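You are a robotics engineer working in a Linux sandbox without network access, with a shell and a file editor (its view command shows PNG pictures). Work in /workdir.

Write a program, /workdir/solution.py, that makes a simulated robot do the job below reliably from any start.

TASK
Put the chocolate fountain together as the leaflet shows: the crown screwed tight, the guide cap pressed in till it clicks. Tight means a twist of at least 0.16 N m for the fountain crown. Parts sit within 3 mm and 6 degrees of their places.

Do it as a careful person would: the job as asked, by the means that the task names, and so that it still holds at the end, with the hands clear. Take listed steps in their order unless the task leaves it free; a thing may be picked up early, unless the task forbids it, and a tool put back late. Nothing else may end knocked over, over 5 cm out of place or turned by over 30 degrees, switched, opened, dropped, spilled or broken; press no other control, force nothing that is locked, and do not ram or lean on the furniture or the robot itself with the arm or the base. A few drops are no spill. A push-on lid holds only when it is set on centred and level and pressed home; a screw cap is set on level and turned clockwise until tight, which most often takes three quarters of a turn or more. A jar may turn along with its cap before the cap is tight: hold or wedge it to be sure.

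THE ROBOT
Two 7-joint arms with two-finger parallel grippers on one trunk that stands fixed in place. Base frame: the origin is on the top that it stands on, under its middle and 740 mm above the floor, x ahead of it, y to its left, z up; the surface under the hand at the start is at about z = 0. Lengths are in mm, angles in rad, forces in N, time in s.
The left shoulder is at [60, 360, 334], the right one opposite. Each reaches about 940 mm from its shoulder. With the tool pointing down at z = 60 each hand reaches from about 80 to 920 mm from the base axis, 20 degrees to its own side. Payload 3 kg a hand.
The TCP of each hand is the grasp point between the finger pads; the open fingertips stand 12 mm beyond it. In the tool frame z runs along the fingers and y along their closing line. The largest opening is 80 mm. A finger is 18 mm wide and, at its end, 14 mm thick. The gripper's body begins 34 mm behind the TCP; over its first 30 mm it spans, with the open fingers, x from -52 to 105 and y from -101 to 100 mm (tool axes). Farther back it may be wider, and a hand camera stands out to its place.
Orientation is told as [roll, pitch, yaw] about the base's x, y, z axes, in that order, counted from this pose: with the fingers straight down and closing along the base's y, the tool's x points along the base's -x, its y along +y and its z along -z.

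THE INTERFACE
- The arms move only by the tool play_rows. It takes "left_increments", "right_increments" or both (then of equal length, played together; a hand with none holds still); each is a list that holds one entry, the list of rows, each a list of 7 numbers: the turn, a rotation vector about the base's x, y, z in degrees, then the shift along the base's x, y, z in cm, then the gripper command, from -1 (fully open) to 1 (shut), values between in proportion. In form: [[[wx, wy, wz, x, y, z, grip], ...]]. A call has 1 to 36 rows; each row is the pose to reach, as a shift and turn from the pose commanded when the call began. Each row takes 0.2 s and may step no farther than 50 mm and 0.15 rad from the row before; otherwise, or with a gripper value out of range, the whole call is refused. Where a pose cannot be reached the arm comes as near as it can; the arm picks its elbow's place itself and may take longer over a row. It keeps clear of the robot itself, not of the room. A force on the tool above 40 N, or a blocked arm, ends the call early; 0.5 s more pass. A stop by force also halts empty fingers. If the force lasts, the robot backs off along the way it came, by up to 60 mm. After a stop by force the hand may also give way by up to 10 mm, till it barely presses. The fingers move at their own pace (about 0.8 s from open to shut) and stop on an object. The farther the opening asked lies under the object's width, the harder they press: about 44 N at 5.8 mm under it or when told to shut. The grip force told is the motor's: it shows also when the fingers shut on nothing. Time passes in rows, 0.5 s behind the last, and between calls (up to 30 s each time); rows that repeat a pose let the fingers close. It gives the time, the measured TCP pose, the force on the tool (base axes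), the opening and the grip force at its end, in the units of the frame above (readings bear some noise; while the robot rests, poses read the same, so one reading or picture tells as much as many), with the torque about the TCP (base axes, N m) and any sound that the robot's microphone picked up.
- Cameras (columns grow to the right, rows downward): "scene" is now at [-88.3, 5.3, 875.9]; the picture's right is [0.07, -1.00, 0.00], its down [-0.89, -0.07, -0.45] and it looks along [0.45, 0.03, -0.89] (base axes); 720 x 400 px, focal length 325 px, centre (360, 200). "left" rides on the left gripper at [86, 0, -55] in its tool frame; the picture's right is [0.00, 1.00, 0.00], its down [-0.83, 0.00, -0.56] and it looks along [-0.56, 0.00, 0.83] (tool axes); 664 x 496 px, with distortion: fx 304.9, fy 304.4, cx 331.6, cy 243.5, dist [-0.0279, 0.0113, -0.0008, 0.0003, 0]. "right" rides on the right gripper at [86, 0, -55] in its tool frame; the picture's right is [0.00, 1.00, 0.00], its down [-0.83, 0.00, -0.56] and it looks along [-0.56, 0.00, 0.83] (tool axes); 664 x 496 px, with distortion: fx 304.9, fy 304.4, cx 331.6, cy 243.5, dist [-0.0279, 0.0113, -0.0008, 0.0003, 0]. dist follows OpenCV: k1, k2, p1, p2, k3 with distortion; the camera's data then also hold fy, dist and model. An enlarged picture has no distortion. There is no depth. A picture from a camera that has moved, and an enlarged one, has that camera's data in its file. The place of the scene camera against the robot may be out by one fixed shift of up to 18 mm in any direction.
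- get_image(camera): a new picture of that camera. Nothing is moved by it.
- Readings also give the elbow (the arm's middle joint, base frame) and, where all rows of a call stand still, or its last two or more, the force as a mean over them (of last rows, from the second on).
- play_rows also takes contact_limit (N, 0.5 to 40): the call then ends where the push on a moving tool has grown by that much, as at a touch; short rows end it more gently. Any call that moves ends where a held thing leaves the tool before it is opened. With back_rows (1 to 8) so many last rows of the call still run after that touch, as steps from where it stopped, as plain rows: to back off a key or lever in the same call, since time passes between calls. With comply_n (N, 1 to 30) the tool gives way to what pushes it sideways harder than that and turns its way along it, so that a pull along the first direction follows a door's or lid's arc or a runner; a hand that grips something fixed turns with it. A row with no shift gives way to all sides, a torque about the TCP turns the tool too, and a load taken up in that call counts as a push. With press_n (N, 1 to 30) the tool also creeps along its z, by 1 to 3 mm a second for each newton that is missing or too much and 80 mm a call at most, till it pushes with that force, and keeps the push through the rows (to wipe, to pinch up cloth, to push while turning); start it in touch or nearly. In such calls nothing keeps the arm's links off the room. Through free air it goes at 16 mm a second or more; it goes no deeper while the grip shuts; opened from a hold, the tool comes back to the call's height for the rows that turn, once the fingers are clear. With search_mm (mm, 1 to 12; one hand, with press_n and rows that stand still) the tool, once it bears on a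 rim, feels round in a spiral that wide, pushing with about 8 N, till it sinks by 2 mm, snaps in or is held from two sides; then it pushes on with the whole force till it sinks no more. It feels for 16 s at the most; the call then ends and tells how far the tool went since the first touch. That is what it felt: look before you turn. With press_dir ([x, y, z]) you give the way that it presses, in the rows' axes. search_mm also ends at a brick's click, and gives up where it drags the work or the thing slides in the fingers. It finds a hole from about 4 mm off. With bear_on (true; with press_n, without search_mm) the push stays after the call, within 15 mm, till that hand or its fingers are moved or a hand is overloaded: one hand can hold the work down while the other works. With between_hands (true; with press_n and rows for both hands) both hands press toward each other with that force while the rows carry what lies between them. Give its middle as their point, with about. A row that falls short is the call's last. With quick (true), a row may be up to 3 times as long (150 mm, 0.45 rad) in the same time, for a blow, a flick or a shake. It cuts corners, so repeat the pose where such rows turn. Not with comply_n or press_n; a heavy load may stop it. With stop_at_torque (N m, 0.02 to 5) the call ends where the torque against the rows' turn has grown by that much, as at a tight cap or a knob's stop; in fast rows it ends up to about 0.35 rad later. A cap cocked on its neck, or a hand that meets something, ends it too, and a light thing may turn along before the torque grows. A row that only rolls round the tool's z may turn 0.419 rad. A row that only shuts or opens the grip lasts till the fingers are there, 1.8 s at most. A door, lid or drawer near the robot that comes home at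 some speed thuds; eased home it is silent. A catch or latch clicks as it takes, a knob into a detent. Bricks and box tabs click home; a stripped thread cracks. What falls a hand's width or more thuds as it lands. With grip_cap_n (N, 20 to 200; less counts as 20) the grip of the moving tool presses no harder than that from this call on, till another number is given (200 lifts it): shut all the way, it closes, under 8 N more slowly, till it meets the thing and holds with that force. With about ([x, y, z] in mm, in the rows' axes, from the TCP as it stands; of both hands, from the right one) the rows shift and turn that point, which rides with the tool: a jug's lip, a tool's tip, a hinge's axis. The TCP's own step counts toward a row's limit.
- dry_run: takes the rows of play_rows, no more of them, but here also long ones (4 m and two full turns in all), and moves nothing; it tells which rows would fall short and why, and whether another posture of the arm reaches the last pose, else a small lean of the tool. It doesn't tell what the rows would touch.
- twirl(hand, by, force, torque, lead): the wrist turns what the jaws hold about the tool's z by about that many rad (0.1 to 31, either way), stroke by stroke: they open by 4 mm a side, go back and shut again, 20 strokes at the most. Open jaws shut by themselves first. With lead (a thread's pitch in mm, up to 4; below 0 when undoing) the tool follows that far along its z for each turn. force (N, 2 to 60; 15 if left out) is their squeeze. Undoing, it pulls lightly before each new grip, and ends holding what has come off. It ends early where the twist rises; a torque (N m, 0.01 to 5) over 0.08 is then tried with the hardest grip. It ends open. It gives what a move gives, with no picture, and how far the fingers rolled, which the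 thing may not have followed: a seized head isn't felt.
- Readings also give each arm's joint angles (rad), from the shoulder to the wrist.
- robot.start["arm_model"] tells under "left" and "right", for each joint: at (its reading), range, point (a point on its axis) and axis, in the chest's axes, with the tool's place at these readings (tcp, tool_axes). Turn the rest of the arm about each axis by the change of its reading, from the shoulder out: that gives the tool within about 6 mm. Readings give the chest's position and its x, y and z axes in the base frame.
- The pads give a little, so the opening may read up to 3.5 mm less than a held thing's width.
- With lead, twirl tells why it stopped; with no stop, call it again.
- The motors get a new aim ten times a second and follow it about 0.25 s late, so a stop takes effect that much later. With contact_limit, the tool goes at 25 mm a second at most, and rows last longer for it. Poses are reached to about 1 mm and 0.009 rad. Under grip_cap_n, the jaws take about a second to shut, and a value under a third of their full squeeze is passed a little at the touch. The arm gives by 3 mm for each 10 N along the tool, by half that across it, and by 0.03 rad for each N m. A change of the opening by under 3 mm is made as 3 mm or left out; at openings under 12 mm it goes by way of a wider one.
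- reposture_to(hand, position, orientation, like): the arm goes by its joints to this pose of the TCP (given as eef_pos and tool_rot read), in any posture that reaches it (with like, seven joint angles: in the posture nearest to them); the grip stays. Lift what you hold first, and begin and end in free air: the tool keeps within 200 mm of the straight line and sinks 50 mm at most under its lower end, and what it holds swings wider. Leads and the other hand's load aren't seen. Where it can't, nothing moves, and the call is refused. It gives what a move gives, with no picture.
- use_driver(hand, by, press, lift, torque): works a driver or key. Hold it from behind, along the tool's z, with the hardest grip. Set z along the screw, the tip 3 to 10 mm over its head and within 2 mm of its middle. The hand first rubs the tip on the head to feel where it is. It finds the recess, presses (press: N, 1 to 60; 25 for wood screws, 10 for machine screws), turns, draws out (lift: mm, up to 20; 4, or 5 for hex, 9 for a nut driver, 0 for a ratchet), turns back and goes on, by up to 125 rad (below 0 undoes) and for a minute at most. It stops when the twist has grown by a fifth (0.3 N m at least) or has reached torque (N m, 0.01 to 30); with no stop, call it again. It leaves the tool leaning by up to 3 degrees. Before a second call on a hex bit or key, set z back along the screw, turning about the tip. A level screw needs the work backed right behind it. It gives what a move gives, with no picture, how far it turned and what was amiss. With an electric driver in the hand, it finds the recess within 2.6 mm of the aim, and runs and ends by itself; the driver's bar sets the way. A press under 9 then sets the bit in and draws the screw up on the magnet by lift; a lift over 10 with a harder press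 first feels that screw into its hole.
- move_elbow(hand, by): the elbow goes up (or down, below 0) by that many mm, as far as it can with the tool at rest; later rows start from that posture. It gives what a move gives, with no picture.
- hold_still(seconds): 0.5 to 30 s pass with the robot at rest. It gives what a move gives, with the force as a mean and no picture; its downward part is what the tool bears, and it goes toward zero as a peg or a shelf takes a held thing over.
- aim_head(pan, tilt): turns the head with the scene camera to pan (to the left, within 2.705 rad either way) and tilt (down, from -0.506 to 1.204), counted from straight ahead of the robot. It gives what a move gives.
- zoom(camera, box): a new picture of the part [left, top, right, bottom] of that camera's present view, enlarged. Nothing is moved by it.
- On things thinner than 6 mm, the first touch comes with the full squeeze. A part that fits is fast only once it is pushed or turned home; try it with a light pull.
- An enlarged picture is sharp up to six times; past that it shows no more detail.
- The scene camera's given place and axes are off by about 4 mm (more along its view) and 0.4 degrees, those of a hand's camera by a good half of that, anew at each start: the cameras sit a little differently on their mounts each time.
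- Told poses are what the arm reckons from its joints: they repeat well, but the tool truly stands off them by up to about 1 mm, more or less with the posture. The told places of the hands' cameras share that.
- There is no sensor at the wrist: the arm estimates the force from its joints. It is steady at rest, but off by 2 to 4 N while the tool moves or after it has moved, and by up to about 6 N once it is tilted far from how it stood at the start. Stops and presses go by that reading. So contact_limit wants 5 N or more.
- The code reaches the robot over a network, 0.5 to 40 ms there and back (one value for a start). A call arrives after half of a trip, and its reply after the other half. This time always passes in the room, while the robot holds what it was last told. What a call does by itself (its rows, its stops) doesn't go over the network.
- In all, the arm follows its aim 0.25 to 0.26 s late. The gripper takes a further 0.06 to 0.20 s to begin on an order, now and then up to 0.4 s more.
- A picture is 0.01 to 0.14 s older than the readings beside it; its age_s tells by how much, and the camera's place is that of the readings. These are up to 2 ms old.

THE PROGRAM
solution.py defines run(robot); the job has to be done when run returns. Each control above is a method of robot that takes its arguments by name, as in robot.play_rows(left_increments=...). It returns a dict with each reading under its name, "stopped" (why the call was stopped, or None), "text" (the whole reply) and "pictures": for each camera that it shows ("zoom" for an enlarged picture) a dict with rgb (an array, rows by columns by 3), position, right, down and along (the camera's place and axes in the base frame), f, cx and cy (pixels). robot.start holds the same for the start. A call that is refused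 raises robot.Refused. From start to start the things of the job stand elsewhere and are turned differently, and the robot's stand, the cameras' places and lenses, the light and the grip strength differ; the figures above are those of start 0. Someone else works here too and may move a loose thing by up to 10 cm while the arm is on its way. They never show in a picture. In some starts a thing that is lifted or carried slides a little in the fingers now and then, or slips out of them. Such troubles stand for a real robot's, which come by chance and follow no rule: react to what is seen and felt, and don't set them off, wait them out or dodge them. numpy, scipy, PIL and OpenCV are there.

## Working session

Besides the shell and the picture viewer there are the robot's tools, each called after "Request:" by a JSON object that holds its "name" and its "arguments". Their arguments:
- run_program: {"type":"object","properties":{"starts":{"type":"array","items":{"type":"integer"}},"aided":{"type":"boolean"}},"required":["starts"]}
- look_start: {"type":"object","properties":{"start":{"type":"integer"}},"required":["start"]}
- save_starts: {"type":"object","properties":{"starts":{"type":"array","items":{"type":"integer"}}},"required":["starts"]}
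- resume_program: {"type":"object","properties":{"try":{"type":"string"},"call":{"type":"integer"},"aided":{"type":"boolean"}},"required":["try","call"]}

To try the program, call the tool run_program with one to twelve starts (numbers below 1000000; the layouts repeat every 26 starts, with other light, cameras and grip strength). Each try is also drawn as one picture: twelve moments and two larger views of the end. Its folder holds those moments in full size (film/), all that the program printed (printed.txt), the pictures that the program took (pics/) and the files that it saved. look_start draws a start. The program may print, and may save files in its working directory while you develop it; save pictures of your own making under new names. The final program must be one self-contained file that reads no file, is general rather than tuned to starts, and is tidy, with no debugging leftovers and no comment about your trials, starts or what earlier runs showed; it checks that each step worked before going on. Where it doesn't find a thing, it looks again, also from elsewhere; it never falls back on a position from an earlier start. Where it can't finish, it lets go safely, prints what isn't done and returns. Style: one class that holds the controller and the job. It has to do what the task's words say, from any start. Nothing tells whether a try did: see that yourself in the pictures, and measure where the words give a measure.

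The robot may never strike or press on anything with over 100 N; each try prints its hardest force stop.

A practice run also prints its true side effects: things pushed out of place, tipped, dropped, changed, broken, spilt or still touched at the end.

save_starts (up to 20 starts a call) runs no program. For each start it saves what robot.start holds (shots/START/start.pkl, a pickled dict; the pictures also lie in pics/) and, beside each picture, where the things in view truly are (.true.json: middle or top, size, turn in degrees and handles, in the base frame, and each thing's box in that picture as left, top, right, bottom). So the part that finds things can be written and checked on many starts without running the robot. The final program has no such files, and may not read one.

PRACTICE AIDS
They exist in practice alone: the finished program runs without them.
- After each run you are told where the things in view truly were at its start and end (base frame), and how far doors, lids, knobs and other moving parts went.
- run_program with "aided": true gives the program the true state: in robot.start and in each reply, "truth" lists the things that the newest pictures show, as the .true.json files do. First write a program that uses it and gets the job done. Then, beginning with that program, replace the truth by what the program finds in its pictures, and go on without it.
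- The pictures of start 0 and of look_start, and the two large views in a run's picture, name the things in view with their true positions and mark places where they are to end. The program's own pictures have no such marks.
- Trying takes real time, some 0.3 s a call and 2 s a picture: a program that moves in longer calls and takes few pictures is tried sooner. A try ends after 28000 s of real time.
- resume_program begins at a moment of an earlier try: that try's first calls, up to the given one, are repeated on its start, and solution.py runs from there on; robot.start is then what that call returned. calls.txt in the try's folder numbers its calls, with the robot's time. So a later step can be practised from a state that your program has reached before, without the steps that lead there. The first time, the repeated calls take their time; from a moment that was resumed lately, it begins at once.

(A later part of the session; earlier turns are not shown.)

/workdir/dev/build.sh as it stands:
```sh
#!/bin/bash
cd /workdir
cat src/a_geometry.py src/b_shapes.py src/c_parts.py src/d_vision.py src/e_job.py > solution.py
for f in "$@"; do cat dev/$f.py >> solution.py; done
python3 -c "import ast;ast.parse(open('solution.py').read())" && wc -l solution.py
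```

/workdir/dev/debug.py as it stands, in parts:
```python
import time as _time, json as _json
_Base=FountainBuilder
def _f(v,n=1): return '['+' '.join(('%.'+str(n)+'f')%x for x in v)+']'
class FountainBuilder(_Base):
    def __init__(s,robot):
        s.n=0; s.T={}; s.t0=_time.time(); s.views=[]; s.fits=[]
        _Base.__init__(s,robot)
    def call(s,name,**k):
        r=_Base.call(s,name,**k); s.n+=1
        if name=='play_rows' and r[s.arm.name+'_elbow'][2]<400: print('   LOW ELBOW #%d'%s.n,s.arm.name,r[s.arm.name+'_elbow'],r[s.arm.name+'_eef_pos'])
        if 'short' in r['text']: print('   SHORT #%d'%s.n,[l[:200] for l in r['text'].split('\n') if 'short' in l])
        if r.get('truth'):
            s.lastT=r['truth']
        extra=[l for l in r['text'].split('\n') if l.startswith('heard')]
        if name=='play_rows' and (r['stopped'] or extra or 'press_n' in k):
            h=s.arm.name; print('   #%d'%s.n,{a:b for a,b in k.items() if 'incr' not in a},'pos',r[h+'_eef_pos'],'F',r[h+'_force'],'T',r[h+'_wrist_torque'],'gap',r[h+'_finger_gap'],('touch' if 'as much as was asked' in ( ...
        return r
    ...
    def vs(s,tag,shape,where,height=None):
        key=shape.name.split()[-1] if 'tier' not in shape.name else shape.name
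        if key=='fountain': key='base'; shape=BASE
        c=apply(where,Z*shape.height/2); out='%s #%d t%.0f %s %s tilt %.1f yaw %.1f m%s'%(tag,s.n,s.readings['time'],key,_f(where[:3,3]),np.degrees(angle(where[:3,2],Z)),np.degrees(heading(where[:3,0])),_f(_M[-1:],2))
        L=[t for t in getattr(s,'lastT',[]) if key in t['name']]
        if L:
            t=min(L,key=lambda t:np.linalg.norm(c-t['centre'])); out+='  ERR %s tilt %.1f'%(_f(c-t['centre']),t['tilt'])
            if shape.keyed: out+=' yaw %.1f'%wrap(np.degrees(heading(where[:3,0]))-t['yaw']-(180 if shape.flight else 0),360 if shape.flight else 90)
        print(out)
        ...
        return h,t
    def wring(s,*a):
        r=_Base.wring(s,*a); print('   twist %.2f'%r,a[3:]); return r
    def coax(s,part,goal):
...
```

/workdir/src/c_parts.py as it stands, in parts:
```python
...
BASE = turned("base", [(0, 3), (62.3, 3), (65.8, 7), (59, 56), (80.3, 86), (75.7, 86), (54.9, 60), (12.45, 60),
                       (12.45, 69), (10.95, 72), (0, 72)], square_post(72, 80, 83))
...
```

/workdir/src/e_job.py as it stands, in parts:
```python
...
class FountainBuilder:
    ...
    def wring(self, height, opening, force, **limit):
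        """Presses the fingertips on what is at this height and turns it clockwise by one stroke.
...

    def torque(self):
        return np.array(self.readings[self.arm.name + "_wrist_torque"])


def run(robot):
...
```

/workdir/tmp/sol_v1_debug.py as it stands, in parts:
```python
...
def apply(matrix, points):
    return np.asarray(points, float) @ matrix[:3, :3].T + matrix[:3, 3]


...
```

```bash
cd /workdir; python3 - <<'EOF'
def sub(s,a,b):
    assert s.count(a)==1,(s.count(a),a); return s.replace(a,b)
p='src/e_job.py'; s=open(p).read()
s=sub(s,'''
    def torque(self):
        return np.array(self.readings[self.arm.name + "_wrist_torque"])
''','')
open(p,'w').write(s)
p='dev/debug.py'; s=open(p).read()
s=sub(s,"_Base=FountainBuilder\n","""_Base=FountainBuilder
_print=print; _LOG=open('log.txt','w')
def print(*a):
    _print(*a,file=_LOG,flush=True)
    if str(a[0]).startswith(('Trying','Stopped','The f','END','While','COAX','!!')): _print(*a)
""")
s=sub(s,"r=_Base.wring(s,*a); print('   twist %.2f'%r,a[3:]); return r","r=_Base.wring(s,*a,**k); print('   wring',_f(a),k,'->',_f(r)); return r")
s=sub(s,"def wring(s,*a):","def wring(s,*a,**k):")
s=sub(s,"(r['stopped'] or extra or 'press_n' in k)","(r['stopped'] or extra or ('press_n' in k and len(list(k.values())[0][0])>6))")
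s=sub(s,"        if r.get('truth'):\n","        if r['stopped'] and 'grew' not in r['stopped'] and 'as much as was asked' not in r['stopped'] or 'thud' in r['text']: print('!! #%d'%s.n,(r['stopped'] or 'thud')[:160])\n        if r.get('truth'):\n")
s=sub(s,"            if shape.keyed: out+=","            if shape is BASE: out+=' TOP %s'%[_f((apply(where,Z*(t['centre'][2]-12))-t['centre'])[:2]) for t in s.lastT if 'tube' in t['name'] and np.linalg.norm((c-t['centre'])[:2])<30]\n            if shape.keyed: out+=")
open(p,'w').write(s)
EOF
dev/build.sh debug
```

```text
1168 solution.py
```

Request:
{"name": "run_program", "arguments": {"starts": [52,66,67,46,57,69,71,61], "aided": true}}

```text
start 52: the program ran to its end; ended at 588 s after 334 calls; force stops 0; side effects: none; picture: runs/030_start52/film.png
truly, at the start (base frame, mm): fountain base middle [441.0, -29.0, 55.0], turned 135.0 degrees; drive coupling middle [553.0, 68.0, 25.0], turned -145.0 degrees; white auger middle [539.0, -213.0, 77.0], turned 135.0 degrees; riser tube middle [670.0, -193.0, 86.0], turned -50.0 degrees; large tier middle [135.0, 162.0, 30.0], turned -96.0 degrees; black spacer middle [667.0, -367.0, 18.0], turned 53.0 degrees; middle tier middle [278.0, 42.0, 30.0], turned 135.0 degrees; black spacer middle [473.0, -197.0, 22.0], turned 114.0 degrees; small tier middle [401.0, 148.0, 30.0], turned 156.0 degrees; fountain crown middle [300.0, 205.0, 25.0], turned 135.0 degrees; guide cap middle [260.0, 257.0, 27.0], turned 61.0 degrees; fountain board middle [448.0, -22.0, 12.0], turned 135.0 degrees
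truly, at the end (base frame, mm): fountain base middle [441.0, -29.0, 55.0], turned 135.0 degrees; drive coupling middle [441.0, -29.0, 97.0], turned -133.0 degrees; riser tube middle [441.0, -29.0, 146.0], turned -85.0 degrees; large tier middle [442.0, -29.0, 116.0], turned 158.0 degrees; black spacer middle [442.0, -28.0, 182.0], turned 89.0 degrees; middle tier middle [442.0, -29.0, 154.0], turned -45.0 degrees; small tier middle [442.0, -28.0, 192.0], turned 87.0 degrees; fountain crown middle [441.0, -29.0, 224.0], turned 41.0 degrees; guide cap middle [441.0, -29.0, 237.0], turned 27.0 degrees
Trying again: the small tier is not where it was.
!! #246 stopped in row 6 (left hand): the arm was blocked (arm near the other arm); the commanded pose is now the measured one
Trying again: the right hand did not get there (stopped in row 6 (left hand): the arm was blocked (arm near the other arm); the commanded pose is now the measured one).
The fountain is together: the crown is tight and the cap has clicked.
END #334 t588 real 3224

start 66: the program ran to its end; ended at 296 s after 122 calls; force stops 0; side effects: none; picture: runs/030_start66/film.png
truly, at the start (base frame, mm): fountain base middle [400.0, -18.0, 55.0], turned 45.0 degrees; drive coupling middle [351.0, -131.0, 25.0], turned 43.0 degrees; white auger middle [216.0, -117.0, 77.0], turned 45.0 degrees; riser tube middle [74.0, -170.0, 86.0], turned 21.0 degrees; large tier middle [603.0, 308.0, 30.0], turned -27.0 degrees; black spacer middle [288.0, -336.0, 22.0], turned 119.0 degrees; middle tier middle [470.0, 145.0, 30.0], turned 45.0 degrees; black spacer middle [202.0, -349.0, 22.0], turned 149.0 degrees; small tier middle [593.0, -41.0, 30.0], turned -147.0 degrees; fountain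 crown middle [633.0, 124.0, 25.0], turned 45.0 degrees; guide cap middle [573.0, 74.0, 27.0], turned 25.0 degrees; fountain board middle [407.0, -25.0, 12.0], turned 45.0 degrees; fountain leaflet middle [223.0, 208.0, 133.0], turned 52.0 degrees
truly, at the end (base frame, mm): fountain base middle [400.0, -18.0, 55.0], turned 45.0 degrees; drive coupling middle [351.0, -131.0, 25.0], turned 43.0 degrees; white auger middle [216.0, -117.0, 77.0], turned 45.0 degrees; riser tube middle [74.0, -170.0, 86.0], turned 21.0 degrees; large tier middle [603.0, 308.0, 30.0], turned -27.0 degrees; black spacer middle [288.0, -336.0, 22.0], turned 119.0 degrees; middle tier middle [470.0, 145.0, 30.0], turned 45.0 degrees; black spacer middle [202.0, -349.0, 22.0], turned 149.0 degrees; small tier middle [593.0, -41.0, 30.0], turned -147.0 degrees; fountain crown middle [633.0, 124.0, 25.0], turned 45.0 degrees; guide cap middle [573.0, 74.0, 27.0], turned 25.0 degrees
Trying again: the drive coupling can't be found.
Trying again: the drive coupling can't be found.
Trying again: the drive coupling can't be found.
Trying again: the drive coupling can't be found.
Trying again: the drive coupling can't be found.
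Stopped: the drive coupling can't be found. Not done: drive coupling, auger, riser tube, large tier, spacer, middle tier, spacer, small tier, crown, guide cap
END #122 t296 real 1184

start 67: the program ran to its end; ended at 600 s after 341 calls; force stops 0; side effects: none; picture: runs/030_start67/film.png
truly, at the start (base frame, mm): fountain base middle [640.0, -267.0, 52.0], turned -177.0 degrees; drive coupling middle [619.0, -112.0, 25.0], turned 99.0 degrees; white auger middle [430.0, -226.0, 77.0], turned 91.0 degrees; riser tube middle [389.0, -368.0, 86.0], turned -33.0 degrees; large tier middle [466.0, 342.0, 30.0], turned 93.0 degrees; black spacer middle [558.0, -423.0, 18.0], turned -76.0 degrees; middle tier middle [393.0, 132.0, 30.0], turned -85.0 degrees; black spacer middle [473.0, -153.0, 22.0], turned -3.0 degrees; small tier middle [624.0, 70.0, 30.0], turned 163.0 degrees; fountain crown middle [522.0, 161.0, 25.0], turned 81.0 degrees; guide cap middle [562.0, 296.0, 27.0], turned -161.0 degrees; fountain board middle [497.0, -25.0, 12.0], turned 91.0 degrees; fountain leaflet middle [213.0, -80.0, 133.0], turned 88.0 degrees
truly, at the end (base frame, mm): fountain base middle [641.0, -267.0, 52.0], turned -177.0 degrees; drive coupling middle [646.0, -267.0, 94.0], turned -177.0 degrees; large tier middle [647.0, -266.0, 113.0], turned 27.0 degrees; black spacer middle [655.0, -266.0, 178.0], turned -157.0 degrees; middle tier middle [652.0, -266.0, 151.0], turned 116.0 degrees; black spacer middle [651.0, -266.0, 141.0], turned -123.0 degrees; small tier middle [656.0, -266.0, 189.0], turned -39.0 degrees; fountain crown middle [659.0, -266.0, 220.0], turned 60.0 degrees; guide cap middle [660.0, -266.0, 234.0], turned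 136.0 degrees
Trying again: the fountain's top can't be made out.
The fountain is together: the crown is tight and the cap has clicked.
END #341 t600 real 3233

start 46: the program ran to its end; ended at 615 s after 352 calls; force stops 0; side effects: none; picture: runs/030_start46/film.png
truly, at the start (base frame, mm): fountain base middle [495.0, -30.0, 55.0], turned 90.0 degrees; drive coupling middle [608.0, -60.0, 25.0], turned -34.0 degrees; white auger middle [435.0, -230.0, 77.0], turned 90.0 degrees; riser tube middle [640.0, -257.0, 86.0], turned -138.0 degrees; large tier middle [443.0, 336.0, 30.0], turned -96.0 degrees; black spacer middle [481.0, -391.0, 22.0], turned 150.0 degrees; middle tier middle [430.0, 135.0, 30.0], turned 90.0 degrees; black spacer middle [595.0, -330.0, 22.0], turned -158.0 degrees; small tier middle [606.0, 160.0, 30.0], turned 9.0 degrees; fountain crown middle [509.0, 225.0, 25.0], turned 176.0 degrees; guide cap middle [569.0, 294.0, 27.0], turned -1.0 degrees; fountain board middle [505.0, -30.0, 12.0], turned 90.0 degrees; fountain leaflet middle [188.0, -41.0, 133.0], turned 91.0 degrees
truly, at the end (base frame, mm): fountain base middle [495.0, -30.0, 55.0], turned 90.0 degrees; drive coupling middle [495.0, -30.0, 97.0], turned 0.0 degrees; large tier middle [496.0, -30.0, 116.0], turned 79.0 degrees; middle tier middle [495.0, -29.0, 154.0], turned -76.0 degrees; black spacer middle [495.0, -30.0, 182.0], turned -71.0 degrees; small tier middle [495.0, -30.0, 192.0], turned 18.0 degrees; fountain crown middle [495.0, -30.0, 224.0], turned 11.0 degrees; guide cap middle [495.0, -30.0, 237.0], turned -33.0 degrees
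Trying again: no hand can get at the drive coupling.
!! #170 stopped in row 5 (right hand): the held thing left the tool; the commanded pose is now the measured one
Trying again: the middle tier slipped out.
The fountain is together: the crown is tight and the cap has clicked.
END #352 t615 real 3259

start 57: the program ran to its end; ended at 506 s after 301 calls; force stops 0; side effects: none; picture: runs/030_start57/film.png
truly, at the start (base frame, mm): fountain base middle [501.0, -14.0, 55.0], turned 91.0 degrees; drive coupling middle [627.0, -123.0, 25.0], turned 108.0 degrees; white auger middle [446.0, -216.0, 77.0], turned 91.0 degrees; riser tube middle [434.0, -388.0, 86.0], turned 159.0 degrees; large tier middle [424.0, 342.0, 30.0], turned 88.0 degrees; black spacer middle [417.0, -260.0, 22.0], turned -178.0 degrees; middle tier middle [654.0, 111.0, 30.0], turned -79.0 degrees; black spacer middle [377.0, -89.0, 22.0], turned 46.0 degrees; small tier middle [664.0, 247.0, 27.0], turned -125.0 degrees; fountain crown middle [561.0, 265.0, 25.0], turned 91.0 degrees; guide cap middle [464.0, 182.0, 27.0], turned -171.0 degrees; fountain board middle [511.0, -14.0, 12.0], turned 91.0 degrees
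truly, at the end (base frame, mm): fountain base middle [501.0, -14.0, 55.0], turned 91.0 degrees; large tier middle [501.0, -15.0, 116.0], turned -19.0 degrees; middle tier middle [501.0, -15.0, 154.0], turned 40.0 degrees; black spacer middle [501.0, -15.0, 182.0], turned -175.0 degrees; small tier middle [501.0, -15.0, 192.0], turned -27.0 degrees; fountain crown middle [501.0, -15.0, 224.0], turned -1.0 degrees; guide cap middle [501.0, -15.0, 237.0], turned 170.0 degrees
The fountain is together: the crown is tight and the cap has clicked.
END #301 t506 real 2787

start 69: the program ran to its end; ended at 637 s after 359 calls; force stops 0; side effects: none; picture: runs/030_start69/film.png
truly, at the start (base frame, mm): fountain base middle [490.0, -17.0, 55.0], turned 90.0 degrees; drive coupling middle [605.0, -64.0, 25.0], turned -144.0 degrees; white auger middle [429.0, -216.0, 77.0], turned 90.0 degrees; riser tube middle [384.0, -342.0, 86.0], turned -177.0 degrees; large tier middle [438.0, 284.0, 30.0], turned 90.0 degrees; black spacer middle [422.0, -134.0, 22.0], turned -94.0 degrees; middle tier middle [636.0, 369.0, 25.0], turned -1.0 degrees; black spacer middle [609.0, -369.0, 22.0], turned -1.0 degrees; small tier middle [632.0, 122.0, 30.0], turned 13.0 degrees; fountain crown middle [558.0, 248.0, 25.0], turned 90.0 degrees; guide cap middle [490.0, 188.0, 27.0], turned -49.0 degrees; fountain board middle [500.0, -17.0, 12.0], turned 90.0 degrees
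truly, at the end (base frame, mm): fountain base middle [490.0, -17.0, 55.0], turned 89.0 degrees; drive coupling middle [490.0, -17.0, 97.0], turned -90.0 degrees; large tier middle [491.0, -17.0, 116.0], turned -79.0 degrees; black spacer middle [491.0, -17.0, 182.0], turned -33.0 degrees; middle tier middle [491.0, -16.0, 154.0], turned -1.0 degrees; small tier middle [491.0, -17.0, 192.0], turned 55.0 degrees; fountain crown middle [491.0, -17.0, 224.0], turned -86.0 degrees; guide cap middle [491.0, -17.0, 237.0], turned -49.0 degrees
!! #328 stopped in row 5 (left hand): the held thing left the tool; the commanded pose is now the measured one
Trying again: the guide cap slipped out.
The fountain is together: the crown is tight and the cap has clicked.
END #359 t637 real 3324

start 71: the program ran to its end; ended at 554 s after 321 calls; force stops 0; side effects: none; picture: runs/030_start71/film.png
truly, at the start (base frame, mm): fountain base middle [629.0, 122.0, 55.0], turned 172.0 degrees; drive coupling middle [598.0, -137.0, 25.0], turned 101.0 degrees; white auger middle [438.0, -205.0, 77.0], turned 89.0 degrees; riser tube middle [627.0, -236.0, 86.0], turned -67.0 degrees; large tier middle [446.0, 343.0, 30.0], turned 153.0 degrees; black spacer middle [603.0, -376.0, 22.0], turned 169.0 degrees; middle tier middle [487.0, -42.0, 30.0], turned -31.0 degrees; black spacer middle [363.0, -356.0, 22.0], turned -113.0 degrees; small tier middle [675.0, -52.0, 27.0], turned 116.0 degrees; fountain crown middle [575.0, 256.0, 25.0], turned 89.0 degrees; guide cap middle [562.0, 337.0, 27.0], turned 89.0 degrees; fountain board middle [513.0, -7.0, 12.0], turned 89.0 degrees
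truly, at the end (base frame, mm): fountain base middle [630.0, 122.0, 55.0], turned 172.0 degrees; large tier middle [629.0, 123.0, 116.0], turned 84.0 degrees; black spacer middle [629.0, 122.0, 182.0], turned 39.0 degrees; middle tier middle [629.0, 123.0, 154.0], turned 115.0 degrees; small tier middle [629.0, 122.0, 192.0], turned -51.0 degrees; fountain crown middle [629.0, 122.0, 224.0], turned 56.0 degrees; guide cap middle [629.0, 122.0, 237.0], turned 58.0 degrees
Trying again: the middle tier is not where it was.
The fountain is together: the crown is tight and the cap has clicked.
END #321 t554 real 3155

start 61: the program ran to its end; ended at 594 s after 337 calls; force stops 0; side effects: none; picture: runs/030_start61/film.png
truly, at the start (base frame, mm): fountain base middle [437.0, -47.0, 55.0], turned 94.0 degrees; drive coupling middle [578.0, -154.0, 25.0], turned -155.0 degrees; white auger middle [435.0, -230.0, 77.0], turned 90.0 degrees; riser tube middle [473.0, -333.0, 86.0], turned 69.0 degrees; large tier middle [408.0, 344.0, 30.0], turned -74.0 degrees; black spacer middle [617.0, -249.0, 22.0], turned -138.0 degrees; middle tier middle [654.0, 229.0, 30.0], turned 5.0 degrees; black spacer middle [490.0, -429.0, 18.0], turned 18.0 degrees; small tier middle [408.0, 119.0, 30.0], turned 49.0 degrees; fountain crown middle [545.0, 250.0, 25.0], turned 1.0 degrees; guide cap middle [545.0, 315.0, 27.0], turned 90.0 degrees; fountain board middle [505.0, -30.0, 12.0], turned 90.0 degrees
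truly, at the end (base frame, mm): fountain base middle [437.0, -47.0, 55.0], turned 94.0 degrees; large tier middle [437.0, -47.0, 116.0], turned -149.0 degrees; middle tier middle [436.0, -46.0, 154.0], turned 175.0 degrees; black spacer middle [437.0, -47.0, 182.0], turned -43.0 degrees; small tier middle [437.0, -47.0, 192.0], turned 15.0 degrees; fountain crown middle [437.0, -47.0, 224.0], turned -50.0 degrees; guide cap middle [437.0, -47.0, 237.0], turned 47.0 degrees
!! #164 stopped in row 18 (right hand): the held thing left the tool; the commanded pose is now the measured one
Trying again: the spacer slipped out.
!! #248 stopped in row 7 (left hand): the held thing left the tool; the commanded pose is now the measured one
Trying again: the crown slipped out.
The fountain is together: the crown is tight and the cap has clicked.
END #337 t594 real 3261
```

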